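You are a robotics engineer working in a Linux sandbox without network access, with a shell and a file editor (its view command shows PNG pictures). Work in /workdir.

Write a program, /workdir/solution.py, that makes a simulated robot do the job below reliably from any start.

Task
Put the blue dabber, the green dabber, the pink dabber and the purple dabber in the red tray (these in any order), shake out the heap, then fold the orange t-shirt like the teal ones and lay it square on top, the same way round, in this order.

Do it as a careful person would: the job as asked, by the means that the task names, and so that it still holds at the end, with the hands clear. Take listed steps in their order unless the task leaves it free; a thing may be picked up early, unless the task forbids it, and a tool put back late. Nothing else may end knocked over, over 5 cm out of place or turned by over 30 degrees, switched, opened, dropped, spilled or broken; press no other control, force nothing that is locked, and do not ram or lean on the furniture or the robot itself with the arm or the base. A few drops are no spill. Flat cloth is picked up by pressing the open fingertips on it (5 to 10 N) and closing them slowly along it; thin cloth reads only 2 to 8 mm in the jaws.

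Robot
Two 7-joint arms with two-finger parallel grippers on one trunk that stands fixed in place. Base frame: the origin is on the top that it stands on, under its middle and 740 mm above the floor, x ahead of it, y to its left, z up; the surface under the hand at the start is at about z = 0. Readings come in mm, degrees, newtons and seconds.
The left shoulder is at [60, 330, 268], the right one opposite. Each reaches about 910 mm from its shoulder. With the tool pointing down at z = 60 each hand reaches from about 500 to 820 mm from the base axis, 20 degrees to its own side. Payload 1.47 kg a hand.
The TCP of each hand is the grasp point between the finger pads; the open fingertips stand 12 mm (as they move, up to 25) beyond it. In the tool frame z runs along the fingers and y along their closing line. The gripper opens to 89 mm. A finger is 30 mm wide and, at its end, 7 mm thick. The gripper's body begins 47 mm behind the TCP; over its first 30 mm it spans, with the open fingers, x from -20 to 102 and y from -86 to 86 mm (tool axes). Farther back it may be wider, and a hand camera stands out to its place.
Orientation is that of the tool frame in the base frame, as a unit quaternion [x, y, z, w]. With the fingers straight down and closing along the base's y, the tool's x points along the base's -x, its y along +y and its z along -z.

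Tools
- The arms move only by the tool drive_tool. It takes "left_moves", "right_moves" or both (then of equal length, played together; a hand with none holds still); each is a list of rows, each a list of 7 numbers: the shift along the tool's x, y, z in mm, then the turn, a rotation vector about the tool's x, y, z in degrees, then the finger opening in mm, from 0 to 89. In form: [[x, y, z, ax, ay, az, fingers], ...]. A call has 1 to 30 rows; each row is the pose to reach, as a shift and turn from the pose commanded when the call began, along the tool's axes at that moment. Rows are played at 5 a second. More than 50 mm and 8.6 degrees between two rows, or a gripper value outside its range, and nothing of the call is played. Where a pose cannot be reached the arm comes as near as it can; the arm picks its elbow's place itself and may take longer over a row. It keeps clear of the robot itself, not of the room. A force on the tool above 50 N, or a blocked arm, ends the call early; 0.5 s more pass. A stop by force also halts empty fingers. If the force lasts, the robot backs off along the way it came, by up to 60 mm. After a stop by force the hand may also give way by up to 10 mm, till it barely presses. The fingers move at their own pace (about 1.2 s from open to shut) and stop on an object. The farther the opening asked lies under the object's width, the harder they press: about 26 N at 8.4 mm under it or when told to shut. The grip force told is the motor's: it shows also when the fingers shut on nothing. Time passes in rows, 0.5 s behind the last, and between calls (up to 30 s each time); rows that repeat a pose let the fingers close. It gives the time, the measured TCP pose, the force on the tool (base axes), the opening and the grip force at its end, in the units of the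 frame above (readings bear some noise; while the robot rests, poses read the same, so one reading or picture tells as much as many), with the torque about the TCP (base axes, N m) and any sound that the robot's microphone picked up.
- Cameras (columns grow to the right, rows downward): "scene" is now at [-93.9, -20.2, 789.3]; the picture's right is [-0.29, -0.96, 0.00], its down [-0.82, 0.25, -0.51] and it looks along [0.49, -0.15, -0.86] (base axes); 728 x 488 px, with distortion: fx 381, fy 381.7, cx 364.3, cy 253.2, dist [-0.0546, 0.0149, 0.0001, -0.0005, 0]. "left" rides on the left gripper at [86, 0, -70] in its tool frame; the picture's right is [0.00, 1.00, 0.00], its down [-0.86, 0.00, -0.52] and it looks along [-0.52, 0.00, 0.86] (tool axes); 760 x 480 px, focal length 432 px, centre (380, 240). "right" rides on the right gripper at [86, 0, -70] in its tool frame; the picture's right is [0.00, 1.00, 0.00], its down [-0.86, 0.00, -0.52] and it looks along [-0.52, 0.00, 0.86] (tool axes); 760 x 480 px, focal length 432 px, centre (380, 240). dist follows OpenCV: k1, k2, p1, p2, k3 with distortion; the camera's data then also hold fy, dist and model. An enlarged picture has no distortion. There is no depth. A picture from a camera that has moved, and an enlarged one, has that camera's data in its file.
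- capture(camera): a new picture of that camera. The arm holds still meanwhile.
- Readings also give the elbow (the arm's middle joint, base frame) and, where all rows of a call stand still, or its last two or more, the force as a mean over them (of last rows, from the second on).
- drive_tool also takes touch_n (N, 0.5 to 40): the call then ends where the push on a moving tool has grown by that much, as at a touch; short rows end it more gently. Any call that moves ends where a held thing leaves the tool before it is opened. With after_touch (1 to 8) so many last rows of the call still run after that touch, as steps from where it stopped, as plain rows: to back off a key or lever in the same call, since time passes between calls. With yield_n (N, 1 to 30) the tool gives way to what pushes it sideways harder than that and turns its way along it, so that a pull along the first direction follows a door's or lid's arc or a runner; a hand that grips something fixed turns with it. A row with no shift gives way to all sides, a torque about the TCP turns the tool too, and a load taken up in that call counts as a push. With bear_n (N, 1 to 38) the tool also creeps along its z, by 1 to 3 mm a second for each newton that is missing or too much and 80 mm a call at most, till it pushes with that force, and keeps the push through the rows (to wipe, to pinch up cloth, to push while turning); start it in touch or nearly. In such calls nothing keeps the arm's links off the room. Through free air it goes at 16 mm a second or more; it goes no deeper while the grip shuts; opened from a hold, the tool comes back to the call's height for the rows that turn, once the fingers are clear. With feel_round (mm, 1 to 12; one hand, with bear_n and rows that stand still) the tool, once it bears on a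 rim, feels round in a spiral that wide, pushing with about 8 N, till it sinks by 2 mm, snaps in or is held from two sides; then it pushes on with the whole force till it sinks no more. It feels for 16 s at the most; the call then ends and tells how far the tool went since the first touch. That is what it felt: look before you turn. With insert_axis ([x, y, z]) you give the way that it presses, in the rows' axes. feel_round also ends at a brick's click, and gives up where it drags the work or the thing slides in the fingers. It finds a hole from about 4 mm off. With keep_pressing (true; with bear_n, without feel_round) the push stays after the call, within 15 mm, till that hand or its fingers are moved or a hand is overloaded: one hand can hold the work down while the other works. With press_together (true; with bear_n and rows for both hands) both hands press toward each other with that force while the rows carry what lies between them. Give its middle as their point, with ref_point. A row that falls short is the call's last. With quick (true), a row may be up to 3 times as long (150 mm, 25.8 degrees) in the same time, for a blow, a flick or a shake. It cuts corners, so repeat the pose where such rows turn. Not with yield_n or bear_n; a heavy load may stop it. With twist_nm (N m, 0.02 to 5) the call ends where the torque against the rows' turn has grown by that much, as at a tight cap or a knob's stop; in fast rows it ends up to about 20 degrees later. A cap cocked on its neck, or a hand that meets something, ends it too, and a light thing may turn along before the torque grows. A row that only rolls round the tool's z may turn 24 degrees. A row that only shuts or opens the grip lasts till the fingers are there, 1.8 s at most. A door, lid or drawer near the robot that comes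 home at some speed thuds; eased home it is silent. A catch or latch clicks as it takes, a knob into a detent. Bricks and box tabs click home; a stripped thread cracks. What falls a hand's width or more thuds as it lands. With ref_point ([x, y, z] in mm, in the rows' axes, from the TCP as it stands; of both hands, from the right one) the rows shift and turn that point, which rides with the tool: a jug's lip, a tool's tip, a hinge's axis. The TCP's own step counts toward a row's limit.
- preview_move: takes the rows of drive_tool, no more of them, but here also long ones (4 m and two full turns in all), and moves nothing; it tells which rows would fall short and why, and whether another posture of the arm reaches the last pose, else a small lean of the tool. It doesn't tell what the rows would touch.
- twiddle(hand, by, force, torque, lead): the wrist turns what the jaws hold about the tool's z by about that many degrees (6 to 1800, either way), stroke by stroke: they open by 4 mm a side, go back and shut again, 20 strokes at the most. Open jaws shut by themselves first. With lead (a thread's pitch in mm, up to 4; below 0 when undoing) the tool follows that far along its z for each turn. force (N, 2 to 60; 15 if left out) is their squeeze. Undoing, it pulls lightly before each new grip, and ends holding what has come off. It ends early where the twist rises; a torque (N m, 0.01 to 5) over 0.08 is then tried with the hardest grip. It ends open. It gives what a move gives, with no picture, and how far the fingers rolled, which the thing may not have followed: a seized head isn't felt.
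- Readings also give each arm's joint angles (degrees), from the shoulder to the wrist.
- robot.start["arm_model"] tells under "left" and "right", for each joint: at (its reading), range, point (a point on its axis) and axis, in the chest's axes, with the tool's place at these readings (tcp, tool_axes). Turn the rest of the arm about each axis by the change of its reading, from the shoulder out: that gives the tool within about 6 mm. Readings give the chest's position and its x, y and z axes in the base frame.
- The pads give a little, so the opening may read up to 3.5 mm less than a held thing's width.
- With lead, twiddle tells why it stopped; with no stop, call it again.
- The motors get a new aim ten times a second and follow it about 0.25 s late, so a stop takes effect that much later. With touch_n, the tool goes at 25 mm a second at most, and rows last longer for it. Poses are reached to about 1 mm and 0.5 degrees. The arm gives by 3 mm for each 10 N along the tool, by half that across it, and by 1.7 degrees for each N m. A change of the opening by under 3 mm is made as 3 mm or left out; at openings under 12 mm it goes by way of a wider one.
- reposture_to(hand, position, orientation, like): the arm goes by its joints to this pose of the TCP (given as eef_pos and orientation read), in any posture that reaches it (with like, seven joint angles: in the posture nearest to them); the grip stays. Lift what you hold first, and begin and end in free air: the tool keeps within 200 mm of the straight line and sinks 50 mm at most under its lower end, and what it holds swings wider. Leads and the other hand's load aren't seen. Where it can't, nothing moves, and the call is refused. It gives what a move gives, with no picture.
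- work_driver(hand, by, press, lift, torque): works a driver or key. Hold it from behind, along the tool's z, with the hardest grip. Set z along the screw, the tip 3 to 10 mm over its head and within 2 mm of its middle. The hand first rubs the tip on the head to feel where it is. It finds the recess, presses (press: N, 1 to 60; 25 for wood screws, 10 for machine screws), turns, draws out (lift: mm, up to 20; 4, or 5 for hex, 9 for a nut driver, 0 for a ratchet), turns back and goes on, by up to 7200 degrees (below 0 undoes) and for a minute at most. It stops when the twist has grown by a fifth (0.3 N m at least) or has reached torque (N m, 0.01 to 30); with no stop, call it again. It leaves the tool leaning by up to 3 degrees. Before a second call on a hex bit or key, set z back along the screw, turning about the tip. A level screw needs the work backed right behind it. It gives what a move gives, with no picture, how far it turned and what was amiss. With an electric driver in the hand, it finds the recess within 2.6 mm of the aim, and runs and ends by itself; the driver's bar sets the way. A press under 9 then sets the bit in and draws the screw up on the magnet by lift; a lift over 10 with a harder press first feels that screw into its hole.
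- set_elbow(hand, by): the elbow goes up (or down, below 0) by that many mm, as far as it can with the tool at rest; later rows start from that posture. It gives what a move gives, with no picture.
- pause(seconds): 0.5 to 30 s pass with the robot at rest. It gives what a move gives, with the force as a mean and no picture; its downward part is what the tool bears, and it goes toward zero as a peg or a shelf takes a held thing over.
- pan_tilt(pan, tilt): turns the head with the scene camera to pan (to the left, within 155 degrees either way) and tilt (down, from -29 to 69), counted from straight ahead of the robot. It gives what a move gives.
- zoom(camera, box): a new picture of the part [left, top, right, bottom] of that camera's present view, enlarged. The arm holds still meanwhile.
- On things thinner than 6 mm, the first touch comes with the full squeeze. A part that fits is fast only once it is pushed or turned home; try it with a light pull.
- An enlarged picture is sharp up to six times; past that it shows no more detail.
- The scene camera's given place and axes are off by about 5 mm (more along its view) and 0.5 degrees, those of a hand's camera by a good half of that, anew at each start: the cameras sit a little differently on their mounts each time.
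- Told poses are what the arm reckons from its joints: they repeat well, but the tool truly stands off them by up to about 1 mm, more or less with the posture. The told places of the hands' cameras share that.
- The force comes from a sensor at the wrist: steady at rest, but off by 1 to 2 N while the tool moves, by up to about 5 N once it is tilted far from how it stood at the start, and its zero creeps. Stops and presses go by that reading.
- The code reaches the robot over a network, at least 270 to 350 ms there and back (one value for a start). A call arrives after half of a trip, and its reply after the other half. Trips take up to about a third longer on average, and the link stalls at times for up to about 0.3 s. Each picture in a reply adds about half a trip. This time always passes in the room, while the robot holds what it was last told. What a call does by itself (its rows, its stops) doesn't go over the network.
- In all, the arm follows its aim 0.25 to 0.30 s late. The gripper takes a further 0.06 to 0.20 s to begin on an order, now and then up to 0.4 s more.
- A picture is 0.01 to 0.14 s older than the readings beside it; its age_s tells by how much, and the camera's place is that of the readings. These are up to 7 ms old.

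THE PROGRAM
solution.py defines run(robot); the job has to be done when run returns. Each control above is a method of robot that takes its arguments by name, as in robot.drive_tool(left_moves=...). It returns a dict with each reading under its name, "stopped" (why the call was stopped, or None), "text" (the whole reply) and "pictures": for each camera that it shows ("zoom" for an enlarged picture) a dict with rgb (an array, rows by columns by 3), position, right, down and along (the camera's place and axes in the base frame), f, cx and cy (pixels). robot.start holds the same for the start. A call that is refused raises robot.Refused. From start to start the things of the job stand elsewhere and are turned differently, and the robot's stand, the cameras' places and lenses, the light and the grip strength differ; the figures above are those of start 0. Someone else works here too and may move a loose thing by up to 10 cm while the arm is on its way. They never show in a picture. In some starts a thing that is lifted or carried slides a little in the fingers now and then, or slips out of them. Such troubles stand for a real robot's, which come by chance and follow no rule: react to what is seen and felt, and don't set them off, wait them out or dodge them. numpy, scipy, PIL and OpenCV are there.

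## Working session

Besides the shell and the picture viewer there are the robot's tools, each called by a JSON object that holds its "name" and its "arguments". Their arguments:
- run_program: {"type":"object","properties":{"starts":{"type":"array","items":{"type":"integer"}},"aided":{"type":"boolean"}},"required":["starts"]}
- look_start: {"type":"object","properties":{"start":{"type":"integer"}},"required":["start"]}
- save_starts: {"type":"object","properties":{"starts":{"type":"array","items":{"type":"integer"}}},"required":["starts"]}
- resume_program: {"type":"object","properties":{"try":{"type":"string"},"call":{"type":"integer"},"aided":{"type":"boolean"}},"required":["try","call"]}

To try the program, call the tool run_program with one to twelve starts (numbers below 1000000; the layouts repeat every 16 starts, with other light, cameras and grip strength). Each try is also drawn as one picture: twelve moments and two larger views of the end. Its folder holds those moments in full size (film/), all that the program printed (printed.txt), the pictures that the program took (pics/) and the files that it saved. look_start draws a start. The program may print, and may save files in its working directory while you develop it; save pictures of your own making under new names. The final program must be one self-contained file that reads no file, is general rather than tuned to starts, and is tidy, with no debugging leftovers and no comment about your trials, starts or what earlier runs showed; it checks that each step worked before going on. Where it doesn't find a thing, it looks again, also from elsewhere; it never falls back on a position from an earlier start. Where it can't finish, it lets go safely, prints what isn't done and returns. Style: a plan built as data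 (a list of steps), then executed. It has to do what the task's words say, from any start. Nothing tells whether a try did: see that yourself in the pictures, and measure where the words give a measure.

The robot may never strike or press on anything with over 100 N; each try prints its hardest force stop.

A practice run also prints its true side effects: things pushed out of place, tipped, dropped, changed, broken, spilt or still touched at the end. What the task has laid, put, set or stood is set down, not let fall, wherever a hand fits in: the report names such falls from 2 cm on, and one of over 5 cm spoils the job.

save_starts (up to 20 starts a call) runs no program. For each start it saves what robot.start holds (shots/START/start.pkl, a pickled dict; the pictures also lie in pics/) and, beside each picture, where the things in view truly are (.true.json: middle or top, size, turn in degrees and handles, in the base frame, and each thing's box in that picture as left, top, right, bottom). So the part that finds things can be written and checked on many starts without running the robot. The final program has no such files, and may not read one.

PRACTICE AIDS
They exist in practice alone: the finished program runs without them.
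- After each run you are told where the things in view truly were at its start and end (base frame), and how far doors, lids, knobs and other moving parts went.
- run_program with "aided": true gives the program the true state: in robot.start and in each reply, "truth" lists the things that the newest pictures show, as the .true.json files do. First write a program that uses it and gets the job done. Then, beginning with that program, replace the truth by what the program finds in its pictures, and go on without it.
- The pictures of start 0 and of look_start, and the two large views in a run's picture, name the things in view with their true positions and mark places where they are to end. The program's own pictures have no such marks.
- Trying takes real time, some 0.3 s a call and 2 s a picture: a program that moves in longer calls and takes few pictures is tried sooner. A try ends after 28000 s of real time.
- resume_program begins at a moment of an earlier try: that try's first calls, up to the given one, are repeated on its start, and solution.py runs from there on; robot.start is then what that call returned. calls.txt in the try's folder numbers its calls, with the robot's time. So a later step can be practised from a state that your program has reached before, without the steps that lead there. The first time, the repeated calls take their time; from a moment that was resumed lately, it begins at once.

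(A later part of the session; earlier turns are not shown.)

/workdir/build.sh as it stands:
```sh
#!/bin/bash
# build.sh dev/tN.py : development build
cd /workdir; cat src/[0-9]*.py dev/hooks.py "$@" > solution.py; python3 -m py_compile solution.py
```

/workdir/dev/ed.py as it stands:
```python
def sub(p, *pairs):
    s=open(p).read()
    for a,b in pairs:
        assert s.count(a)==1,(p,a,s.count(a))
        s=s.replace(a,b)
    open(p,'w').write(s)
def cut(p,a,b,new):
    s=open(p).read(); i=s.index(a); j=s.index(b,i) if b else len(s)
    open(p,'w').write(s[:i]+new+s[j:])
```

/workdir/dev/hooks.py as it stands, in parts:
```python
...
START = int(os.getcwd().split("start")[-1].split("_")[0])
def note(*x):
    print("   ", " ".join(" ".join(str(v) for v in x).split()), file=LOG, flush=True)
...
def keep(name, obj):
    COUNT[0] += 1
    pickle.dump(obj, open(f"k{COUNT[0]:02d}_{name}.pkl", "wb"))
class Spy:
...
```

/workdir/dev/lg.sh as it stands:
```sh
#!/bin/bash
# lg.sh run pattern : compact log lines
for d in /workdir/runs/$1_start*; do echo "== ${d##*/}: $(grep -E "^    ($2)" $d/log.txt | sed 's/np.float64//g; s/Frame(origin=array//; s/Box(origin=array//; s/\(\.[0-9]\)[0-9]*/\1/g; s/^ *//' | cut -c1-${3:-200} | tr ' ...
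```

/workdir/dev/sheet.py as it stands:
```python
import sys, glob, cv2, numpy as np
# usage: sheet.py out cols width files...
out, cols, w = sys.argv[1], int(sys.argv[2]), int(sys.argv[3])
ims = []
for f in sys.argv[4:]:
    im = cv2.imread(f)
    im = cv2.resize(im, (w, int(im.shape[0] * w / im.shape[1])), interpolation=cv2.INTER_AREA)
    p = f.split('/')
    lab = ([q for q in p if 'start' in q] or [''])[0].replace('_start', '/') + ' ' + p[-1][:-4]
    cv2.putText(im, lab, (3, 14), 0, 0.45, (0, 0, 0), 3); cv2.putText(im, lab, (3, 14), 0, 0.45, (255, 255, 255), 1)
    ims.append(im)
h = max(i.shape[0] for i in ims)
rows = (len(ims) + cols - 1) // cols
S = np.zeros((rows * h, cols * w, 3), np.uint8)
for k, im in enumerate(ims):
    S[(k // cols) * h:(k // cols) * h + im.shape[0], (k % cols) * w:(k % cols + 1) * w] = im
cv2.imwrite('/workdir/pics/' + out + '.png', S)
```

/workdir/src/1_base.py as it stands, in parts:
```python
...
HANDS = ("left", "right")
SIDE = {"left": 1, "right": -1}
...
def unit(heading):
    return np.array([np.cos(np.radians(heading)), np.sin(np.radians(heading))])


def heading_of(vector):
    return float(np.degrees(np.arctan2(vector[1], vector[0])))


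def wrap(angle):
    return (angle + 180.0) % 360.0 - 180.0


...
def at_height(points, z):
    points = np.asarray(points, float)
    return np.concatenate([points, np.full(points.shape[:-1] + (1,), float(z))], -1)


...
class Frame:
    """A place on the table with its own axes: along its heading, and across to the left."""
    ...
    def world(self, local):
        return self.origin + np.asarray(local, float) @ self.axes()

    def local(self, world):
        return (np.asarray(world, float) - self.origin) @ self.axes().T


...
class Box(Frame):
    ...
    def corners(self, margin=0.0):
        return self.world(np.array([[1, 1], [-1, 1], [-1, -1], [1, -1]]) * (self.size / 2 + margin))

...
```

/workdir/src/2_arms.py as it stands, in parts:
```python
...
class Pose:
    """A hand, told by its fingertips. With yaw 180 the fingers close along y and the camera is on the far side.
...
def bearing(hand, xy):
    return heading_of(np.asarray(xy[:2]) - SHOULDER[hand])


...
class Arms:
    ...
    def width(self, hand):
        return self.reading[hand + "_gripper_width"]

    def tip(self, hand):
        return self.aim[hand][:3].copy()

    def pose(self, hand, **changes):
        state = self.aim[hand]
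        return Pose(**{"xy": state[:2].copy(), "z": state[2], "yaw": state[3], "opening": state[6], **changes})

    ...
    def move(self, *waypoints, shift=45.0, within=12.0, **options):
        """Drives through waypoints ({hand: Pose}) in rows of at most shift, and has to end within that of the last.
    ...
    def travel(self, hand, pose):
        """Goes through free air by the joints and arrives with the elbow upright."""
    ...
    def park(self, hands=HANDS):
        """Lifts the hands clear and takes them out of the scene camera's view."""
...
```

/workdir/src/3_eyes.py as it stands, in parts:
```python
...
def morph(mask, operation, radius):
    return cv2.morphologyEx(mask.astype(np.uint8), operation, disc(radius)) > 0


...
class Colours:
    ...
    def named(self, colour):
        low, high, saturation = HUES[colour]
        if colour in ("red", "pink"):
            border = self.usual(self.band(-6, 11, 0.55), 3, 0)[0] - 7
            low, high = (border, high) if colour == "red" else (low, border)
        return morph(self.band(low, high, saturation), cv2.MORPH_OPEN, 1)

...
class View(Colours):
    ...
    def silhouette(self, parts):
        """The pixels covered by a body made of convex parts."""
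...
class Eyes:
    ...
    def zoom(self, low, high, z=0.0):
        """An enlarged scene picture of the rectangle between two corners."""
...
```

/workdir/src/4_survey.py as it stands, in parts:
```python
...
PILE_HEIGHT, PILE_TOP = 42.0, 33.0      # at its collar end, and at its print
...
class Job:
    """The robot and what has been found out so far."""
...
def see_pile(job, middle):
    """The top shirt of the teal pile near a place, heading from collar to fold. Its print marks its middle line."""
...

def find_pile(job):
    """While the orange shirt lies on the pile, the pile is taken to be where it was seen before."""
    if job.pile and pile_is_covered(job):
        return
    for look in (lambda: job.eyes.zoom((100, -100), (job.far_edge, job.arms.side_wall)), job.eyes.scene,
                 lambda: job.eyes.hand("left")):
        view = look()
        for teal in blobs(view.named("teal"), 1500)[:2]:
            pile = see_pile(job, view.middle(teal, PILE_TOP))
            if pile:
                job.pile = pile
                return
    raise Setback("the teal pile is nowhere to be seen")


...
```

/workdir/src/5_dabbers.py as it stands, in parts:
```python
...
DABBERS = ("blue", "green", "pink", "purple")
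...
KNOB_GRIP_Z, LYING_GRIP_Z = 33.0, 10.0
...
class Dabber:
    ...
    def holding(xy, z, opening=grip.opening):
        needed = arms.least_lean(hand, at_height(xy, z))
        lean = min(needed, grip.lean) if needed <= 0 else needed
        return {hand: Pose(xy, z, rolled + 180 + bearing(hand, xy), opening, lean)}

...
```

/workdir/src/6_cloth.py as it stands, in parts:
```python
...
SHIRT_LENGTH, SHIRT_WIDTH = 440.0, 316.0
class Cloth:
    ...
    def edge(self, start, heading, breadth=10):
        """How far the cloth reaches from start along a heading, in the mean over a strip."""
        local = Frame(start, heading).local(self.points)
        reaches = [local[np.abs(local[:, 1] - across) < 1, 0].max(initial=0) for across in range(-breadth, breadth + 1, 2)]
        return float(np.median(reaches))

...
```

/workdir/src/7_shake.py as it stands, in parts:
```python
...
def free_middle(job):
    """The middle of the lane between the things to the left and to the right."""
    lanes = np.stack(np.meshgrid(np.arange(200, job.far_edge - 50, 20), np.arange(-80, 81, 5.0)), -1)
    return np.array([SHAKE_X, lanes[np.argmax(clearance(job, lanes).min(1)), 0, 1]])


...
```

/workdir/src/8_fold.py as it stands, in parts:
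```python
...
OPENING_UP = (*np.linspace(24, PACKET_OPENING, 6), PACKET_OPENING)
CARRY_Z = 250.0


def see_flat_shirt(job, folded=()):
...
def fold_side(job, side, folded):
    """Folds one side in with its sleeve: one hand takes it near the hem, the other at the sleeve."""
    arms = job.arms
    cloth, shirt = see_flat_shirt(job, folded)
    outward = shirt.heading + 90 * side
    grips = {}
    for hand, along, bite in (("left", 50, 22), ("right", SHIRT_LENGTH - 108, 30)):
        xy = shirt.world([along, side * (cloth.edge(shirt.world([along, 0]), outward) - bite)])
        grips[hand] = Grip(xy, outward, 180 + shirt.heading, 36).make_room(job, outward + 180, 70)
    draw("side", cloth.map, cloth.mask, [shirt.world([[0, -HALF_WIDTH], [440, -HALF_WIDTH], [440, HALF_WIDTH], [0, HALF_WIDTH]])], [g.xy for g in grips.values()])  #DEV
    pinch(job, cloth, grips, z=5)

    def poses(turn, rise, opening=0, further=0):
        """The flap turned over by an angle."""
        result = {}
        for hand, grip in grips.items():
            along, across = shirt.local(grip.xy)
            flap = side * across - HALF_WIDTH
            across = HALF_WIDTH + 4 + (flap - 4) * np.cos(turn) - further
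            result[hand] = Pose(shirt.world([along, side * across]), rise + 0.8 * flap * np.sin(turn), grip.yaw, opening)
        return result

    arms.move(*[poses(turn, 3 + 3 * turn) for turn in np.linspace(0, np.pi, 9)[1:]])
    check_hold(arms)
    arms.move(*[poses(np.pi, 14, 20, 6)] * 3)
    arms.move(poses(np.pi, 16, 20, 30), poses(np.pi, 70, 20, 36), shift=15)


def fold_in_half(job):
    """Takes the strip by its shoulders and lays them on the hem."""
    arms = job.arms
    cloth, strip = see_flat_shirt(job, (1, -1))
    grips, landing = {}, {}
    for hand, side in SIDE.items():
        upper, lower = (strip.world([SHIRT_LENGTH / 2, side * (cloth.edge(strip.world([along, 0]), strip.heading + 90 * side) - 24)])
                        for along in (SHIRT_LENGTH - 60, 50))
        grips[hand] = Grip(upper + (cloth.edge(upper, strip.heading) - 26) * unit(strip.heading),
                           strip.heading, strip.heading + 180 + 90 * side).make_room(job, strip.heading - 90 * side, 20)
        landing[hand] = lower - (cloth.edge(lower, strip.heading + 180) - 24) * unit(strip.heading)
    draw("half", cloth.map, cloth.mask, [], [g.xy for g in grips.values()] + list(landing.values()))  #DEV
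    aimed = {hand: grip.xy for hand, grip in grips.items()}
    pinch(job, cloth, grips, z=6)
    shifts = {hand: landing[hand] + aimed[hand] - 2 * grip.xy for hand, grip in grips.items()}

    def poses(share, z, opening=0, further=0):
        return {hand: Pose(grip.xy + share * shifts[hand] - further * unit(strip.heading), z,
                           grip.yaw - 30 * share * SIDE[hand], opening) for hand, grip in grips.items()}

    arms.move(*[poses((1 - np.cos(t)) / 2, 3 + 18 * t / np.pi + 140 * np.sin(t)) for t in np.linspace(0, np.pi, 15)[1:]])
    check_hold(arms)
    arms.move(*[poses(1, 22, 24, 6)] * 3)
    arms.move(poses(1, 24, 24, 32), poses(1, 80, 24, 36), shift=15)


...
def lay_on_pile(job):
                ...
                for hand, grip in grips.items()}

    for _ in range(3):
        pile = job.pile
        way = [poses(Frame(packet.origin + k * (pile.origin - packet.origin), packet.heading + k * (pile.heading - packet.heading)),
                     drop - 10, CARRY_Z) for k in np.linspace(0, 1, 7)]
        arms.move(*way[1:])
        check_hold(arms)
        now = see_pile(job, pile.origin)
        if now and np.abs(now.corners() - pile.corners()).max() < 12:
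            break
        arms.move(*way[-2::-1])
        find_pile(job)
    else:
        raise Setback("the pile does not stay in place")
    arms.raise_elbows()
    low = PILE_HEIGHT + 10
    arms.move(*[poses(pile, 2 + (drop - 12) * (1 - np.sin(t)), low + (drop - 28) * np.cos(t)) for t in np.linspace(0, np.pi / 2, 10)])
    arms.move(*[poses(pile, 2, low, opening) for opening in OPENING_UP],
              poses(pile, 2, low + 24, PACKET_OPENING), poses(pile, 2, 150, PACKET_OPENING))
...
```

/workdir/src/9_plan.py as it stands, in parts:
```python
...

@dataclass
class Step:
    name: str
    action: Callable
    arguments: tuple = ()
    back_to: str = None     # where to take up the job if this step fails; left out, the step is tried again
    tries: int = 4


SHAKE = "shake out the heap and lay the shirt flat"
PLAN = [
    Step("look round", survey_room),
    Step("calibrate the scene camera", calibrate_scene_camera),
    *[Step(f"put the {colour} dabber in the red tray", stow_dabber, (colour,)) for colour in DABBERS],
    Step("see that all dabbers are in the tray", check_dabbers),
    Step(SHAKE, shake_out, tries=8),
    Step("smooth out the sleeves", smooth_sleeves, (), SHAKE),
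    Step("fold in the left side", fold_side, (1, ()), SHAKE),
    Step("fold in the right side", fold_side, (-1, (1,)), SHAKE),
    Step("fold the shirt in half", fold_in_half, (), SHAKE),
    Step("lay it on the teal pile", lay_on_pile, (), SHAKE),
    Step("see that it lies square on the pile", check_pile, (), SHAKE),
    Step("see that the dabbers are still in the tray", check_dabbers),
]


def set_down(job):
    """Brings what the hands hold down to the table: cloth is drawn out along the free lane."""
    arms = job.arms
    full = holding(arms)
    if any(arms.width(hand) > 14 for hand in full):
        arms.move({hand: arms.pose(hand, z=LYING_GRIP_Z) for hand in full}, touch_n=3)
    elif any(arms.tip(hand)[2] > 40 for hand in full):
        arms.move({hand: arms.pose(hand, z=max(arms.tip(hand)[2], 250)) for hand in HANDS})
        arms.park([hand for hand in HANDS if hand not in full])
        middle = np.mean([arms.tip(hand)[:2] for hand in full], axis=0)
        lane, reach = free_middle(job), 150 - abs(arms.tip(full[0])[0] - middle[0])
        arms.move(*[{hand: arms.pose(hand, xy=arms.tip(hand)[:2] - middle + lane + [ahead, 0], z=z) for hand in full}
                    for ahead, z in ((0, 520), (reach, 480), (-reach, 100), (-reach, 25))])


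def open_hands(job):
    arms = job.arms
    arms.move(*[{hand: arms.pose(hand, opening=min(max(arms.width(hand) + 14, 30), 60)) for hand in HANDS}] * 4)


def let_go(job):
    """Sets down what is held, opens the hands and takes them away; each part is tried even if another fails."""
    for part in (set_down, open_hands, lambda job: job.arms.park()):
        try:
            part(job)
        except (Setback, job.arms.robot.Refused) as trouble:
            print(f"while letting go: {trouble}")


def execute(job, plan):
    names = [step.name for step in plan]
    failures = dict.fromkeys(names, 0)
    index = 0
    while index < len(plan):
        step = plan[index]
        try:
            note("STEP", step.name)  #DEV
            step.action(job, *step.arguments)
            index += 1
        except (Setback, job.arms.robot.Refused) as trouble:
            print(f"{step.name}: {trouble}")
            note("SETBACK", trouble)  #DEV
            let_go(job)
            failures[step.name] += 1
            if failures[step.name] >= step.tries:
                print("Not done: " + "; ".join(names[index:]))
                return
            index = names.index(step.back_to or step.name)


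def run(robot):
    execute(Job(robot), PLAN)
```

View /workdir/pics/a.png

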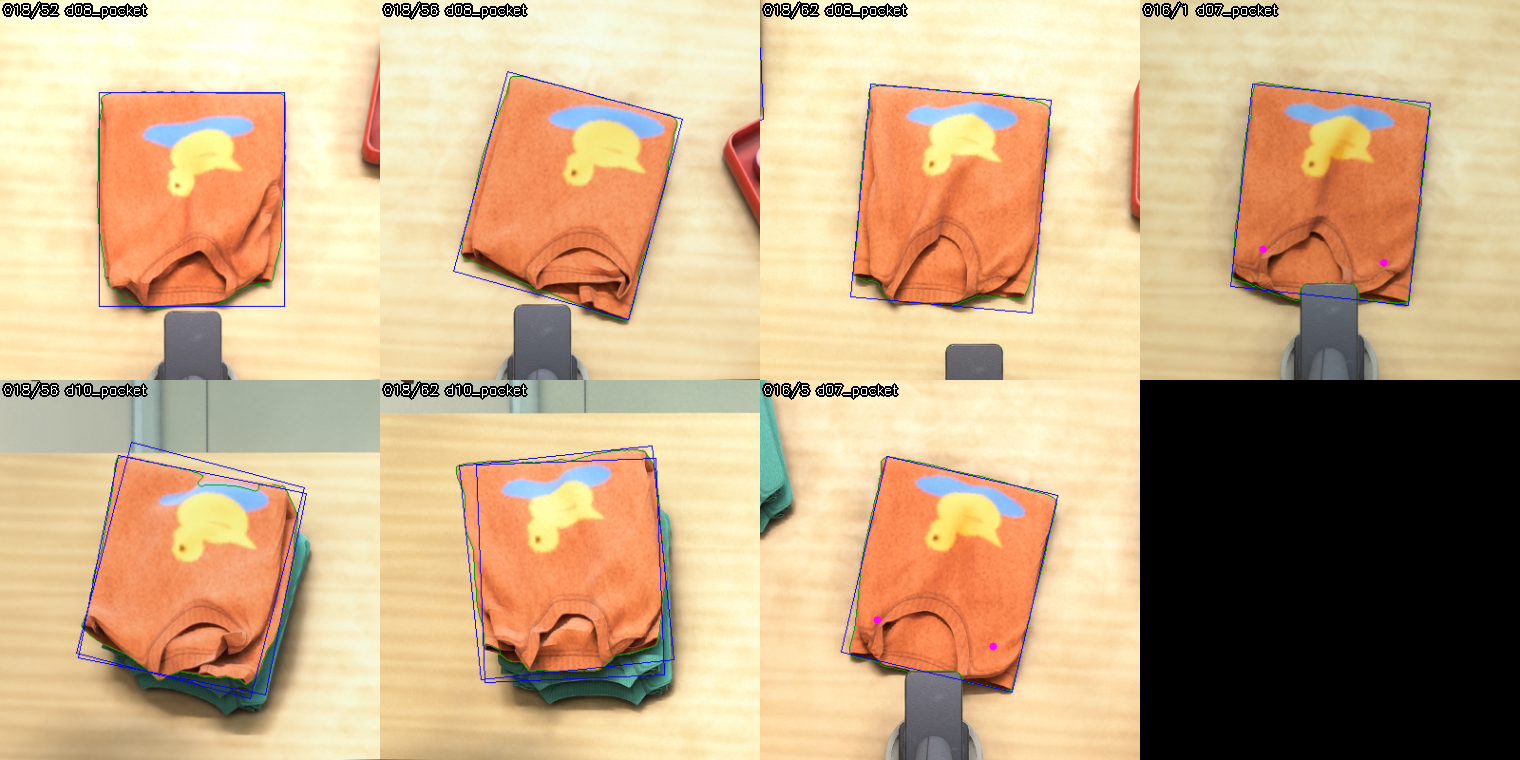

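```bash
cd /workdir && cat > /tmp/e.py <<'EOF'
exec(open('dev/ed.py').read())
sub('src/8_fold.py',
('poses(np.pi, 16, 20, 30), poses(np.pi, 70, 20, 36)','poses(np.pi, 16, 20, 34), poses(np.pi, 70, 20, 42)'),
('''        upper, lower = (strip.world([SHIRT_LENGTH / 2, side * (cloth.edge(strip.world([along, 0]), strip.heading + 90 * side) - 24)])
                        for along in (SHIRT_LENGTH - 60, 50))
''','''        upper, lower = (strip.world([SHIRT_LENGTH / 2, side * (cloth.edge(strip.world([along, 0]), strip.heading + 90 * side) - inset)])
                        for along, inset in ((SHIRT_LENGTH - 60, 24), (50, 24 - SHOULDER_SPREAD)))
'''),
('''        return {hand: Pose(grip.xy + share * shifts[hand] - further * unit(strip.heading), z,
''','''        return {hand: Pose(grip.xy + share * shifts[hand] - further * unit(strip.heading - STROKE_SKEW * SIDE[hand]), z,
'''),
('CARRY_Z = 250.0\n','CARRY_Z = 250.0\nSHOULDER_SPREAD, STROKE_SKEW = 4.0, 30.0\n'),
('''        now = see_pile(job, pile.origin)
        if now and np.abs(now.corners() - pile.corners()).max() < 12:
            break
''','''        if not pile_has_moved(job):
            break
'''))
sub('src/4_survey.py',
('''def find_pile(job):''','''def pile_has_moved(job):
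    """What hangs before the pile can only hide it, so it has moved if teal shows beside its place."""
    pile = job.pile
    view = job.eyes.zoom(pile.origin - 230, pile.origin + 230, PILE_TOP)
    place = view.silhouette([np.vstack([at_height(pile.corners(12), z) for z in (0, PILE_HEIGHT)])])
    beside = np.count_nonzero(morph(view.named("teal") & ~place, cv2.MORPH_OPEN, 2)) / np.count_nonzero(place)
    note("beside", round(100 * beside, 2))  #DEV
    return beside > 0.01


def find_pile(job):'''))
cut('src/9_plan.py','@dataclass\nclass Step','def open_hands','''@dataclass
class Step:
    name: str
    action: Callable
    arguments: tuple = ()
    tries: int = 4          # in a row
    back_to: str = None     # where to take up the job if they do not help


SHAKE = "shake out the heap and lay the shirt flat"
FRESH_STARTS = 4
PLAN = [
    Step("look round", survey_room),
    Step("calibrate the scene camera", calibrate_scene_camera),
    *[Step(f"put the {colour} dabber in the red tray", stow_dabber, (colour,), 6) for colour in DABBERS],
    Step("see that all dabbers are in the tray", check_dabbers),
    Step(SHAKE, shake_out, (), 8),
    Step("fold in the left side", fold_side, (1, ()), 3, SHAKE),
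    Step("fold in the right side", fold_side, (-1, (1,)), 3, SHAKE),
    Step("fold the shirt in half", fold_in_half, (), 3, SHAKE),
    Step("lay it on the teal pile", lay_on_pile, (), 3, SHAKE),
    Step("see that it lies square on the pile", check_pile, (), 2, SHAKE),
    Step("see that the dabbers are still in the tray", check_dabbers),
]


def set_down(job):
    """Brings what the hands hold down to the table: cloth is drawn out along the free lane."""
    arms = job.arms
    full = holding(arms)
    if any(arms.width(hand) > 14 for hand in full):
        arms.move({hand: arms.pose(hand, z=LYING_GRIP_Z) for hand in full}, touch_n=3)
    elif any(arms.tip(hand)[2] > 40 for hand in full):
        arms.move({hand: arms.pose(hand, z=max(arms.tip(hand)[2], CARRY_Z)) for hand in HANDS}, within=60)
        arms.park([hand for hand in HANDS if hand not in full])
        tips = np.array([arms.tip(hand)[:2] for hand in full])
        held = Frame(tips.mean(0), wrap(heading_of(tips[0] - tips[1]) - 90) if len(full) == 2 else 0)
        lane = free_middle(job)

        def poses(ahead, turned, z):
            place = Frame(lane + [ahead, 0], turned * held.heading)
            return {hand: Pose(place.world(held.local(xy)), z, arms.pose(hand).yaw + place.heading - held.heading)
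                    for hand, xy in zip(full, tips)}

        arms.move(poses(0, 1, 500), poses(0, 0.5, 500), poses(0, 0, 500), poses(150, 0, 460), poses(-150, 0, 100),
                  poses(-150, 0, 25))


''')
cut('src/9_plan.py','def execute','def run(','''def attempt(job, step):
    """Tries a step till it has worked, letting go after each setback. Tells whether it did."""
    for _ in range(step.tries):
        try:
            note("STEP", step.name)  #DEV
            step.action(job, *step.arguments)
            return True
        except (Setback, job.arms.robot.Refused, *UNREADABLE) as trouble:
            print(f"{step.name}: {trouble}")
            note("SETBACK", trouble, "" if isinstance(trouble, Setback) else traceback.format_exc())  #DEV
            let_go(job)
            if isinstance(trouble, Disorder):
                break
    return False


def execute(job, plan):
    names = [step.name for step in plan]
    index, fresh_starts = 0, 0
    while index < len(plan):
        step = plan[index]
        if attempt(job, step):
            index += 1
        elif step.back_to and fresh_starts < FRESH_STARTS:
            index, fresh_starts = names.index(step.back_to), fresh_starts + 1
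        else:
            print("Not done: " + "; ".join(names[index:]))
            return
    print("Done.")


''')
sub('src/9_plan.py',('FRESH_STARTS = 4\n','FRESH_STARTS = 4\nUNREADABLE = (ValueError, IndexError, cv2.error)        # raised by measuring a picture that lacks the thing\n'),
('except (Setback, job.arms.robot.Refused) as trouble:\n            print(f"while','except (Setback, job.arms.robot.Refused) as trouble:\n            print(f"while'))
EOF
python3 /tmp/e.py
cat > dev/t3.py <<'EOF'

ROUNDS = 5
FRESH_STARTS = 0
def inspect(job):
    p = job.pile
    hand = "right"
    xy = p.origin - 230 * unit(bearing("right", p.origin))
    job.arms.travel(hand, Pose(xy, 130, 180 + bearing(hand, xy), 0, 55))
    job.arms.move(*[{hand: Pose(xy, 50, 180 + bearing(hand, xy), 88, 85)}] * 5)
    cv2.imwrite("d99_side.png", job.eyes.hand(hand).rgb[:330, 100:660, ::-1])
    job.arms.move({hand: Pose(xy, 150, 180 + bearing(hand, xy), 88, 40)})
def run(robot):
    global SHOULDER_SPREAD, STROKE_SKEW
    SHOULDER_SPREAD, STROKE_SKEW = [(0, 0), (6, 0), (3, 35)][START % 3]
    robot = Spy(robot)
    job = Job(robot)
    for s in PLAN[7:]: s.tries = 2
    execute(job, PLAN[:2]); keep("fix", (job.eyes.fix, job.far_edge))
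    execute(job, PLAN[7:-1])
    with suppress(Setback): inspect(job)
EOF
./build.sh dev/t3.py && echo ok
```

```text
ok
```

```bash
cd /workdir && sed -i 's/execute(job, PLAN\[7:-1\])/execute(job, PLAN[2:])/' dev/t3.py && ./build.sh dev/t3.py
```

```text
(no output)
```

{"name": "run_program", "arguments": {"starts": [64,65,66,67,68,69,70,71,73,74,75,76], "aided": true}}

```text
start 64: the program ran to its end; ended at 361 s after 195 calls; force stops 0; side effects: none; picture: runs/019_start64/film.png
truly, at the start (base frame, mm): dabber middle [461.0, -480.0, 31.0], turned -93.0 degrees; red tray top [264.0, -322.0, 4.0], turned 93.0 degrees; dabber middle [465.0, -400.0, 31.0], turned -93.0 degrees; dabber middle [389.0, -476.0, 31.0], turned -93.0 degrees; dabber middle [393.0, -396.0, 31.0], turned -93.0 degrees; orange t-shirt middle [305.0, -37.0, 33.0], its own corners (two of the hem, then the upper outer ends) [[231.0, -35.0, 2.0], [295.0, -30.0, 2.0], [346.0, -134.0, 1.0], [248.0, 41.0, 1.0]], the middle of its top edge [394.0, -54.0, 2.0], 20% lying open; white palette middle [427.0, -438.0, 5.0], turned 87.0 degrees; red tray middle [264.0, -322.0, 15.0], turned 93.0 degrees; grey shirt tray middle [98.0, -604.0, 43.0], turned 88.0 degrees
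truly, at the end (base frame, mm): dabber middle [233.0, -288.0, 31.0], turned -59.0 degrees; red tray top [264.0, -322.0, 4.0], turned 93.0 degrees; dabber middle [238.0, -362.0, 31.0], turned -93.0 degrees; dabber middle [295.0, -282.0, 31.0], turned -58.0 degrees; dabber middle [300.0, -357.0, 31.0], turned -88.0 degrees; orange t-shirt middle [379.0, 316.0, 55.0], its own corners (two of the hem, then the upper outer ends) [[309.0, 246.0, 54.0], [278.0, 301.0, 47.0], [385.0, 315.0, 55.0], [459.0, 278.0, 54.0]], the middle of its top edge [264.0, 264.0, 55.0], 29% lying open; folded teal t-shirt middle [359.0, 311.0, 10.0], turned 116.0 degrees; folded teal t-shirt middle [365.0, 315.0, 31.0], turned 118.0 degrees; red tray middle [264.0, -322.0, 15.0], turned 93.0 degrees
Done.
Done.

start 65: the program ran to its end; ended at 352 s after 196 calls; force stops 0; side effects: none; picture: runs/019_start65/film.png
truly, at the start (base frame, mm): dabber middle [399.0, -312.0, 31.0], turned 99.0 degrees; red tray top [269.0, -328.0, 4.0], turned 93.0 degrees; dabber middle [412.0, -391.0, 31.0], turned 99.0 degrees; dabber middle [470.0, -301.0, 31.0], turned 99.0 degrees; dabber middle [483.0, -380.0, 31.0], turned 99.0 degrees; orange t-shirt middle [295.0, -3.0, 33.0], its own corners (two of the hem, then the upper outer ends) [[369.0, -5.0, 2.0], [305.0, -10.0, 2.0], [254.0, 94.0, 1.0], [352.0, -81.0, 1.0]], the middle of its top edge [206.0, 14.0, 2.0], 20% lying open; white palette middle [441.0, -346.0, 5.0], turned -81.0 degrees; red tray middle [269.0, -328.0, 15.0], turned 93.0 degrees; grey shirt tray middle [95.0, -562.0, 43.0], turned 88.0 degrees
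truly, at the end (base frame, mm): dabber middle [238.0, -291.0, 31.0], turned 108.0 degrees; dabber middle [297.0, -290.0, 31.0], turned 105.0 degrees; dabber middle [302.0, -361.0, 31.0], turned 99.0 degrees; orange t-shirt middle [357.0, 338.0, 57.0], its own corners (two of the hem, then the upper outer ends) [[280.0, 337.0, 47.0], [272.0, 384.0, 55.0], [386.0, 390.0, 50.0], [410.0, 262.0, 53.0]], the middle of its top edge [229.0, 351.0, 49.0], 28% lying open; folded teal t-shirt middle [322.0, 342.0, 10.0], turned 78.0 degrees; folded teal t-shirt middle [332.0, 339.0, 31.0], turned 80.0 degrees; red tray middle [269.0, -328.0, 15.0], turned 93.0 degrees
Done.
see that it lies square on the pile: the shirt is not folded neatly
Not done: see that it lies square on the pile; see that the dabbers are still in the tray

start 66: the program ran to its end; ended at 364 s after 194 calls; force stops 0; side effects: none; picture: runs/019_start66/film.png
truly, at the start (base frame, mm): dabber middle [411.0, -395.0, 31.0], turned 112.0 degrees; red tray top [241.0, -291.0, 4.0], turned 114.0 degrees; dabber middle [441.0, -470.0, 31.0], turned 112.0 degrees; dabber middle [478.0, -369.0, 31.0], turned 112.0 degrees; dabber middle [508.0, -443.0, 31.0], turned 112.0 degrees; orange t-shirt middle [305.0, 13.0, 33.0], its own corners (two of the hem, then the upper outer ends) [[231.0, 15.0, 2.0], [295.0, 20.0, 2.0], [346.0, -84.0, 1.0], [248.0, 91.0, 1.0]], the middle of its top edge [394.0, -4.0, 2.0], 20% lying open; white palette middle [459.0, -419.0, 5.0], turned -68.0 degrees; red tray middle [241.0, -291.0, 15.0], turned 114.0 degrees; grey shirt tray middle [136.0, -561.0, 43.0], turned 89.0 degrees
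truly, at the end (base frame, mm): dabber middle [205.0, -264.0, 31.0], turned 147.0 degrees; red tray top [241.0, -291.0, 4.0], turned 114.0 degrees; dabber middle [262.0, -242.0, 31.0], turned 141.0 degrees; dabber middle [290.0, -310.0, 31.0], turned 131.0 degrees; orange t-shirt middle [397.0, 353.0, 55.0], its own corners (two of the hem, then the upper outer ends) [[297.0, 373.0, 46.0], [325.0, 448.0, 56.0], [405.0, 336.0, 46.0], [419.0, 304.0, 47.0]], the middle of its top edge [293.0, 419.0, 47.0], 29% lying open; folded teal t-shirt middle [372.0, 360.0, 10.0], turned 60.0 degrees; folded teal t-shirt middle [381.0, 364.0, 31.0], turned 62.0 degrees; red tray middle [241.0, -291.0, 15.0], turned 114.0 degrees
Done.
see that it lies square on the pile: the shirt is not folded neatly
Not done: see that it lies square on the pile; see that the dabbers are still in the tray

start 67: the program ran to its end; ended at 385 s after 201 calls; force stops 1, the hardest at 50 N; side effects: none; picture: runs/019_start67/film.png
truly, at the start (base frame, mm): dabber middle [572.0, -489.0, 31.0], turned -117.0 degrees; red tray top [303.0, -338.0, 4.0], turned 107.0 degrees; dabber middle [608.0, -417.0, 31.0], turned -117.0 degrees; dabber middle [508.0, -457.0, 31.0], turned -117.0 degrees; dabber middle [544.0, -385.0, 31.0], turned -117.0 degrees; orange t-shirt middle [405.0, -37.0, 33.0], its own corners (two of the hem, then the upper outer ends) [[331.0, -35.0, 2.0], [395.0, -30.0, 2.0], [446.0, -134.0, 1.0], [348.0, 41.0, 1.0]], the middle of its top edge [494.0, -54.0, 2.0], 20% lying open; grey shirt tray middle [220.0, -600.0, 43.0], turned 88.0 degrees; red tray middle [303.0, -338.0, 15.0], turned 107.0 degrees; white palette middle [558.0,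 -437.0, 5.0], turned 63.0 degrees
truly, at the end (base frame, mm): dabber middle [261.0, -310.0, 31.0], turned -94.0 degrees; red tray top [303.0, -338.0, 4.0], turned 107.0 degrees; dabber middle [286.0, -377.0, 31.0], turned -120.0 degrees; dabber middle [321.0, -292.0, 31.0], turned -94.0 degrees; dabber middle [342.0, -361.0, 31.0], turned -117.0 degrees; orange t-shirt middle [491.0, 353.0, 57.0], its own corners (two of the hem, then the upper outer ends) [[391.0, 372.0, 56.0], [411.0, 417.0, 59.0], [513.0, 376.0, 49.0], [521.0, 316.0, 50.0]], the middle of its top edge [390.0, 404.0, 75.0], 26% lying open; folded teal t-shirt middle [466.0, 348.0, 10.0], turned 66.0 degrees; folded teal t-shirt middle [475.0, 351.0, 31.0], turned 69.0 degrees
Done.
Done.

start 68: the program ran to its end; ended at 366 s after 192 calls; force stops 0; side effects: dabber green is still touched; picture: runs/019_start68/film.png
truly, at the start (base frame, mm): dabber middle [547.0, -382.0, 31.0], turned -95.0 degrees; red tray top [313.0, -269.0, 4.0], turned 80.0 degrees; dabber middle [554.0, -302.0, 31.0], turned -95.0 degrees; dabber middle [475.0, -375.0, 31.0], turned -95.0 degrees; dabber middle [483.0, -296.0, 31.0], turned -95.0 degrees; orange t-shirt middle [345.0, -3.0, 33.0], its own corners (two of the hem, then the upper outer ends) [[419.0, -5.0, 2.0], [355.0, -10.0, 2.0], [304.0, 94.0, 1.0], [402.0, -81.0, 1.0]], the middle of its top edge [256.0, 14.0, 2.0], 20% lying open; white palette middle [515.0, -339.0, 5.0], turned 85.0 degrees; red tray middle [313.0, -269.0, 15.0], turned 80.0 degrees; grey shirt tray middle [118.0, -557.0, 43.0], turned 87.0 degrees
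truly, at the end (base frame, mm): dabber middle [278.0, -293.0, 31.0], turned -80.0 degrees; red tray top [313.0, -269.0, 4.0], turned 80.0 degrees; dabber middle [293.0, -220.0, 30.0], turned -71.0 degrees; dabber middle [337.0, -305.0, 31.0], turned -85.0 degrees; dabber middle [350.0, -233.0, 31.0], turned -81.0 degrees; orange t-shirt middle [386.0, 324.0, 57.0], its own corners (two of the hem, then the upper outer ends) [[310.0, 343.0, 48.0], [378.0, 206.0, 2.0], [454.0, 414.0, 8.0], [391.0, 274.0, 65.0]], the middle of its top edge [279.0, 411.0, 49.0], 31% lying open; folded teal t-shirt middle [361.0, 354.0, 10.0], turned 59.0 degrees; folded teal t-shirt middle [369.0, 358.0, 31.0], turned 62.0 degrees; red tray middle [313.0, -269.0, 15.0], turned 80.0 degrees
Done.
see that it lies square on the pile: the shirt is not folded neatly
Not done: see that it lies square on the pile; see that the dabbers are still in the tray

start 69: the program ran to its end; ended at 360 s after 197 calls; force stops 0; side effects: none; picture: runs/019_start69/film.png
truly, at the start (base frame, mm): dabber middle [403.0, -346.0, 31.0], turned 157.0 degrees; red tray top [249.0, -317.0, 4.0], turned 88.0 degrees; dabber middle [477.0, -377.0, 31.0], turned 157.0 degrees; dabber middle [431.0, -279.0, 31.0], turned 157.0 degrees; dabber middle [505.0, -311.0, 31.0], turned 157.0 degrees; orange t-shirt middle [295.0, -53.0, 33.0], its own corners (two of the hem, then the upper outer ends) [[369.0, -55.0, 2.0], [305.0, -60.0, 2.0], [254.0, 44.0, 1.0], [352.0, -131.0, 1.0]], the middle of its top edge [206.0, -36.0, 2.0], 20% lying open; white palette middle [454.0, -328.0, 5.0], turned -23.0 degrees; red tray middle [249.0, -317.0, 15.0], turned 88.0 degrees; folded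 teal t-shirt middle [349.0, 259.0, 31.0], turned 102.0 degrees
truly, at the end (base frame, mm): dabber middle [218.0, -353.0, 31.0], turned 151.0 degrees; red tray top [249.0, -317.0, 4.0], turned 88.0 degrees; dabber middle [221.0, -280.0, 31.0], turned -180.0 degrees; dabber middle [277.0, -355.0, 31.0], turned 143.0 degrees; dabber middle [280.0, -282.0, 31.0], turned 167.0 degrees; orange t-shirt middle [366.0, 257.0, 54.0], its own corners (two of the hem, then the upper outer ends) [[275.0, 219.0, 49.0], [257.0, 269.0, 58.0], [425.0, 255.0, 47.0], [358.0, 177.0, 54.0]], the middle of its top edge [246.0, 252.0, 53.0], 28% lying open; folded teal t-shirt middle [338.0, 247.0, 10.0], turned 100.0 degrees; folded teal t-shirt middle [349.0, 259.0, 31.0], turned 102.0 degrees; red tray middle [249.0, -317.0, 15.0], turned 88.0 degrees; white palette middle [454.0, -328.0, 5.0], turned -23.0 degrees
Done.
Done.

start 70: the program ran to its end; ended at 360 s after 197 calls; force stops 1, the hardest at 50 N; side effects: none; picture: runs/019_start70/film.png
truly, at the start (base frame, mm): dabber middle [543.0, -245.0, 31.0], turned 59.0 degrees; red tray top [314.0, -367.0, 4.0], turned 97.0 degrees; dabber middle [503.0, -314.0, 31.0], turned 59.0 degrees; dabber middle [605.0, -282.0, 31.0], turned 59.0 degrees; dabber middle [565.0, -351.0, 31.0], turned 59.0 degrees; orange t-shirt middle [395.0, -53.0, 33.0], its own corners (two of the hem, then the upper outer ends) [[469.0, -55.0, 2.0], [405.0, -60.0, 2.0], [354.0, 44.0, 1.0], [452.0, -131.0, 1.0]], the middle of its top edge [306.0, -36.0, 2.0], 20% lying open; red tray middle [314.0, -367.0, 15.0], turned 97.0 degrees; white palette middle [554.0, -298.0, 5.0], turned -121.0 degrees; grey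 shirt tray middle [206.0, -610.0, 43.0], turned 89.0 degrees
truly, at the end (base frame, mm): dabber middle [283.0, -333.0, 31.0], turned 49.0 degrees; red tray top [314.0, -367.0, 4.0], turned 97.0 degrees; dabber middle [292.0, -406.0, 31.0], turned 39.0 degrees; dabber middle [343.0, -325.0, 31.0], turned 55.0 degrees; dabber middle [352.0, -398.0, 31.0], turned 48.0 degrees; orange t-shirt middle [461.0, 343.0, 55.0], its own corners (two of the hem, then the upper outer ends) [[384.0, 275.0, 49.0], [350.0, 330.0, 50.0], [491.0, 373.0, 48.0], [490.0, 305.0, 58.0]], the middle of its top edge [354.0, 288.0, 45.0], 29% lying open; folded teal t-shirt middle [441.0, 334.0, 10.0], turned 113.0 degrees; folded teal t-shirt middle [448.0, 339.0, 31.0], turned 116.0 degrees
Done.
Done.

start 71: the program ran to its end; ended at 358 s after 194 calls; force stops 0; side effects: none; picture: runs/019_start71/film.png
truly, at the start (base frame, mm): dabber middle [543.0, -319.0, 31.0], turned -74.0 degrees; red tray top [259.0, -260.0, 4.0], turned 62.0 degrees; dabber middle [521.0, -242.0, 31.0], turned -74.0 degrees; dabber middle [474.0, -339.0, 31.0], turned -74.0 degrees; dabber middle [452.0, -262.0, 31.0], turned -74.0 degrees; orange t-shirt middle [355.0, 13.0, 33.0], its own corners (two of the hem, then the upper outer ends) [[281.0, 15.0, 2.0], [345.0, 20.0, 2.0], [396.0, -84.0, 1.0], [298.0, 91.0, 1.0]], the middle of its top edge [444.0, -4.0, 2.0], 20% lying open; white palette middle [497.0, -290.0, 5.0], turned 106.0 degrees; red tray middle [259.0, -260.0, 15.0], turned 62.0 degrees; folded teal t-shirt middle [381.0, 295.0, 31.0], turned 89.0 degrees; grey shirt tray middle [127.0, -553.0, 43.0], turned 89.0 degrees; folded teal t-shirt middle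 [371.0, 294.0, 10.0], turned 86.0 degrees
truly, at the end (base frame, mm): dabber middle [212.0, -277.0, 31.0], turned -56.0 degrees; dabber middle [264.0, -308.0, 31.0], turned -79.0 degrees; dabber middle [298.0, -240.0, 31.0], turned -63.0 degrees; orange t-shirt middle [401.0, 300.0, 54.0], its own corners (two of the hem, then the upper outer ends) [[309.0, 285.0, 48.0], [306.0, 356.0, 51.0], [445.0, 342.0, 48.0], [451.0, 199.0, 22.0]], the middle of its top edge [275.0, 311.0, 53.0], 30% lying open; folded teal t-shirt middle [371.0, 294.0, 10.0], turned 86.0 degrees; folded teal t-shirt middle [381.0, 295.0, 31.0], turned 89.0 degrees; red tray middle [259.0, -260.0, 15.0], turned 62.0 degrees; white palette middle [497.0, -290.0, 5.0], turned 106.0 degrees
Done.
see that it lies square on the pile: the shirt is not folded neatly
Not done: see that it lies square on the pile; see that the dabbers are still in the tray

start 73: the program ran to its end; ended at 359 s after 195 calls; force stops 0; side effects: none; picture: runs/019_start73/film.png
truly, at the start (base frame, mm): dabber middle [550.0, -425.0, 31.0], turned -91.0 degrees; red tray top [312.0, -340.0, 4.0], turned 85.0 degrees; dabber middle [552.0, -345.0, 31.0], turned -91.0 degrees; dabber middle [478.0, -424.0, 31.0], turned -91.0 degrees; dabber middle [480.0, -344.0, 31.0], turned -91.0 degrees; orange t-shirt middle [355.0, -37.0, 33.0], its own corners (two of the hem, then the upper outer ends) [[281.0, -35.0, 2.0], [345.0, -30.0, 2.0], [396.0, -134.0, 1.0], [298.0, 41.0, 1.0]], the middle of its top edge [444.0, -54.0, 2.0], 20% lying open; white palette middle [515.0, -384.0, 5.0], turned 89.0 degrees; red tray middle [312.0, -340.0, 15.0], turned 85.0 degrees; grey shirt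 tray middle [135.0, -608.0, 43.0], turned 89.0 degrees
truly, at the end (base frame, mm): dabber middle [280.0, -369.0, 31.0], turned -91.0 degrees; red tray top [312.0, -340.0, 4.0], turned 85.0 degrees; dabber middle [286.0, -299.0, 31.0], turned -82.0 degrees; dabber middle [341.0, -376.0, 31.0], turned -88.0 degrees; dabber middle [347.0, -303.0, 31.0], turned -84.0 degrees; orange t-shirt middle [417.0, 295.0, 57.0], its own corners (two of the hem, then the upper outer ends) [[314.0, 301.0, 57.0], [340.0, 367.0, 51.0], [441.0, 274.0, 60.0], [423.0, 281.0, 53.0]], the middle of its top edge [306.0, 356.0, 62.0], 27% lying open; folded teal t-shirt middle [393.0, 300.0, 10.0], turned 66.0 degrees; folded teal t-shirt middle [402.0, 303.0, 31.0], turned 69.0 degrees; red tray middle [312.0, -340.0, 15.0], turned 85.0 degrees
Done.
Done.

start 74: the program ran to its end; ended at 384 s after 208 calls; force stops 0; side effects: none; picture: runs/019_start74/film.png
truly, at the start (base frame, mm): dabber middle [517.0, -429.0, 31.0], turned -93.0 degrees; red tray top [241.0, -314.0, 4.0], turned 89.0 degrees; dabber middle [521.0, -349.0, 31.0], turned -93.0 degrees; dabber middle [445.0, -425.0, 31.0], turned -93.0 degrees; dabber middle [449.0, -345.0, 31.0], turned -93.0 degrees; orange t-shirt middle [355.0, -37.0, 33.0], its own corners (two of the hem, then the upper outer ends) [[281.0, -35.0, 2.0], [345.0, -30.0, 2.0], [396.0, -134.0, 1.0], [298.0, 41.0, 1.0]], the middle of its top edge [444.0, -54.0, 2.0], 20% lying open; white palette middle [483.0, -387.0, 5.0], turned 87.0 degrees; red tray middle [241.0, -314.0, 15.0], turned 89.0 degrees; grey shirt tray middle [122.0, -603.0, 43.0], turned 90.0 degrees; folded teal t-shirt middle [406.0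, 333.0, 31.0], turned 97.0 degrees
truly, at the end (base frame, mm): dabber middle [211.0, -353.0, 31.0], turned -89.0 degrees; red tray top [241.0, -314.0, 4.0], turned 89.0 degrees; dabber middle [214.0, -281.0, 31.0], turned -73.0 degrees; dabber middle [269.0, -355.0, 31.0], turned -76.0 degrees; dabber middle [275.0, -280.0, 31.0], turned -78.0 degrees; orange t-shirt middle [423.0, 332.0, 55.0], its own corners (two of the hem, then the upper outer ends) [[331.0, 295.0, 57.0], [332.0, 362.0, 53.0], [425.0, 358.0, 47.0], [474.0, 292.0, 57.0]], the middle of its top edge [296.0, 315.0, 49.0], 29% lying open; folded teal t-shirt middle [395.0, 323.0, 10.0], turned 95.0 degrees; folded teal t-shirt middle [406.0, 333.0, 31.0], turned 97.0 degrees; red tray middle [241.0, -314.0, 15.0], turned 89.0 degrees
Done.
Done.

start 75: the program ran to its end; ended at 382 s after 201 calls; force stops 0; side effects: none; picture: runs/019_start75/film.png
truly, at the start (base frame, mm): dabber middle [501.0, -314.0, 31.0], turned 85.0 degrees; red tray top [321.0, -301.0, 4.0], turned 94.0 degrees; dabber middle [494.0, -394.0, 31.0], turned 85.0 degrees; dabber middle [572.0, -320.0, 31.0], turned 85.0 degrees; dabber middle [565.0, -400.0, 31.0], turned 85.0 degrees; orange t-shirt middle [395.0, -3.0, 33.0], its own corners (two of the hem, then the upper outer ends) [[469.0, -5.0, 2.0], [405.0, -10.0, 2.0], [354.0, 94.0, 1.0], [452.0, -81.0, 1.0]], the middle of its top edge [306.0, 14.0, 2.0], 20% lying open; grey shirt tray middle [222.0, -553.0, 43.0], turned 90.0 degrees; red tray middle [321.0, -301.0, 15.0], turned 94.0 degrees; white palette middle [533.0, -357.0, 5.0], turned -95.0 degrees
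truly, at the end (base frame, mm): dabber middle [291.0, -338.0, 31.0], turned 81.0 degrees; red tray top [321.0, -301.0, 4.0], turned 94.0 degrees; dabber middle [287.0, -266.0, 31.0], turned 109.0 degrees; dabber middle [352.0, -333.0, 31.0], turned 83.0 degrees; dabber middle [348.0, -262.0, 31.0], turned 106.0 degrees; orange t-shirt middle [514.0, 336.0, 58.0], its own corners (two of the hem, then the upper outer ends) [[422.0, 348.0, 43.0], [509.0, 265.0, 16.0], [538.0, 448.0, 48.0], [540.0, 294.0, 67.0]], the middle of its top edge [379.0, 384.0, 43.0], 31% lying open; folded teal t-shirt middle [480.0, 367.0, 10.0], turned 81.0 degrees; folded teal t-shirt middle [490.0, 364.0, 31.0], turned 84.0 degrees
Done.
see that it lies square on the pile: the shirt is not folded neatly
Not done: see that it lies square on the pile; see that the dabbers are still in the tray

start 76: the program ran to its end; ended at 367 s after 194 calls; force stops 0; side effects: none; picture: runs/019_start76/film.png
truly, at the start (base frame, mm): dabber middle [553.0, -432.0, 31.0], turned -82.0 degrees; red tray top [321.0, -320.0, 4.0], turned 84.0 degrees; dabber middle [542.0, -353.0, 31.0], turned -82.0 degrees; dabber middle [482.0, -442.0, 31.0], turned -82.0 degrees; dabber middle [471.0, -363.0, 31.0], turned -82.0 degrees; orange t-shirt middle [355.0, 13.0, 33.0], its own corners (two of the hem, then the upper outer ends) [[281.0, 15.0, 2.0], [345.0, 20.0, 2.0], [396.0, -84.0, 1.0], [298.0, 91.0, 1.0]], the middle of its top edge [444.0, -4.0, 2.0], 20% lying open; grey shirt tray middle [137.0, -559.0, 43.0], turned 91.0 degrees; red tray middle [321.0, -320.0, 15.0], turned 84.0 degrees; white palette middle [512.0, -398.0, 5.0], turned 98.0 degrees
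truly, at the end (base frame, mm): dabber middle [290.0, -347.0, 31.0], turned -75.0 degrees; red tray top [321.0, -320.0, 4.0], turned 84.0 degrees; dabber middle [296.0, -275.0, 31.0], turned -67.0 degrees; dabber middle [349.0, -355.0, 31.0], turned -73.0 degrees; dabber middle [358.0, -283.0, 31.0], turned -69.0 degrees; orange t-shirt middle [446.0, 374.0, 55.0], its own corners (two of the hem, then the upper outer ends) [[354.0, 386.0, 65.0], [366.0, 450.0, 61.0], [451.0, 356.0, 47.0], [472.0, 313.0, 52.0]], the middle of its top edge [339.0, 427.0, 58.0], 28% lying open; folded teal t-shirt middle [424.0, 376.0, 10.0], turned 65.0 degrees; folded teal t-shirt middle [433.0, 380.0, 31.0], turned 67.0 degrees
Done.
see that it lies square on the pile: the shirt is not folded neatly
Not done: see that it lies square on the pile; see that the dabbers are still in the tray
```

```bash
cd /workdir; dev/lg.sh 019 "packet|final|SETB|left behind|beside" 130; python3 dev/sheet.py a 6 300 $(for d in runs/019_start*; do ls $d/d*_packet.png | head -1;  ls $d/d*_packet.png | tail -1; done)
```

```text
== 019_start64: packet [193.2 3.6] -7.9 [220.2 201.6] water [ 82.4 -12.2] filled 0.9;left behind 0.0;beside 0.0;packet [367.7 313.1] 30.1 [225.8 209.2] water [84.7 -4.9] filled 0.9;final [[ -0. 10.6] [ 3.2 9.6] [ 4.1 -10.6] [ 0.9 -9.6]];
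== 019_start65: packet [178. 2.] -5.7 [216.1 193.5] water [65.7 -9.6] filled 0.9;left behind 0.0;beside 0.0;packet [339.1 339.7] -3.5 [223. 222.2] water [66.8 5.1] filled 0.8;SETBACK the shirt is not folded neatly;
== 019_start66: packet [194.6 -4. ] -4.9 [212.7 197.7] water [79.3 -6.4] filled 1.0;left behind 0.0;beside 0.0;packet [389.7 365.9] -27.1 [218.7 224.6] water [83.1 4.1] filled 0.9;SETBACK the shirt is not folded neatly;
== 019_start67: packet [243.2 -2. ] -2.9 [219.1 184.6] water [ 90.5 -13.6] filled 0.9;left behind 0.0;beside 0.0;packet [484.6 362.1] -17.2 [208. 201.1] water [82.9 3.2] filled 0.9;final [[-10.7 23.6] [ 10.5 14.5] [ 19.3 2.7] [ -2. 11.7]];
== 019_start68: packet [230.3 27.7] -4.4 [219.8 195.5] water [80.1 0.3] filled 0.9;left behind 0.0;beside 0.0;packet [382.2 344.5] -59.0 [258. 219.7] water [48.8 44.6] filled 0.8;SETBACK the shirt is not folded neatly;
== 019_start69: packet [202.4 -7.4] -18.2 [218.9 196.7] water [81.9 -2.5] filled 0.9;left behind 0.0;beside 0.0;packet [353.5 260.6] 8.5 [219.3 212.3] water [82.4 1.1] filled 0.9;final [[ 7.8 4.1] [ 18.3 23.2] [ -0.2 0.7] [-10.7 -18.4]];
== 019_start70: packet [242.9 -6.4] -9.2 [224.5 200. ] water [83.9 -8. ] filled 0.9;left behind 0.0;beside 0.0;packet [448.2 342.5] 25.1 [229.7 210.2] water [84.6 -5.8] filled 0.9;final [[ 5.3 11.5] [ 4.7 19.5] [-2.7 -1.6] [-2.1 -9.6]];
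== 019_start71: packet [208.6 -8. ] -12.0 [221.8 211.3] water [80.7 4.8] filled 0.9;left behind 0.0;beside 0.0;packet [386.9 292.9] 2.1 [221.5 222.6] water [80. 13.1] filled 0.9;SETBACK the shirt is not folded neatly;
== 019_start73: packet [245.8 -14.7] -12.1 [219.4 187. ] water [ 84.4 -14.7] filled 0.9;left behind 0.0;beside 0.0;packet [406.7 306.5] -23.6 [213.9 211.4] water [81.9 2.4] filled 0.9;final [[ 1.7 9.3] [ 17.3 23.3] [ 3.5 1.4] [-12.1 -12.6]];
== 019_start74: packet [215.8 -11.6] -3.2 [224.4 200.5] water [ 84. -14.5] filled 0.9;left behind 0.0;beside 0.0;packet [408.1 330.7] 4.4 [227.7 209. ] water [89.6 4.1] filled 0.9;final [[ 11.5 0.5] [ 13.6 18.3] [ -2.9 -1.1] [ -4.9 -18.9]];
== 019_start75: packet [235.6 -20.8] 2.7 [234.3 195.7] water [68.2 -7.3] filled 0.9;left behind 0.0;beside 0.0;packet [489.9 357. ] -7.1 [237.6 225.1] water [83.3 2.2] filled 0.8;SETBACK the shirt is not folded neatly;
== 019_start76: packet [227.2 0.2] -3.1 [222.5 198.1] water [82.3 1. ] filled 0.9;left behind 0.0;beside 0.0;packet [437.1 380.5] -21.7 [211.4 221.3] water [75.5 25.1] filled 0.9;SETBACK the shirt is not folded neatly;
```

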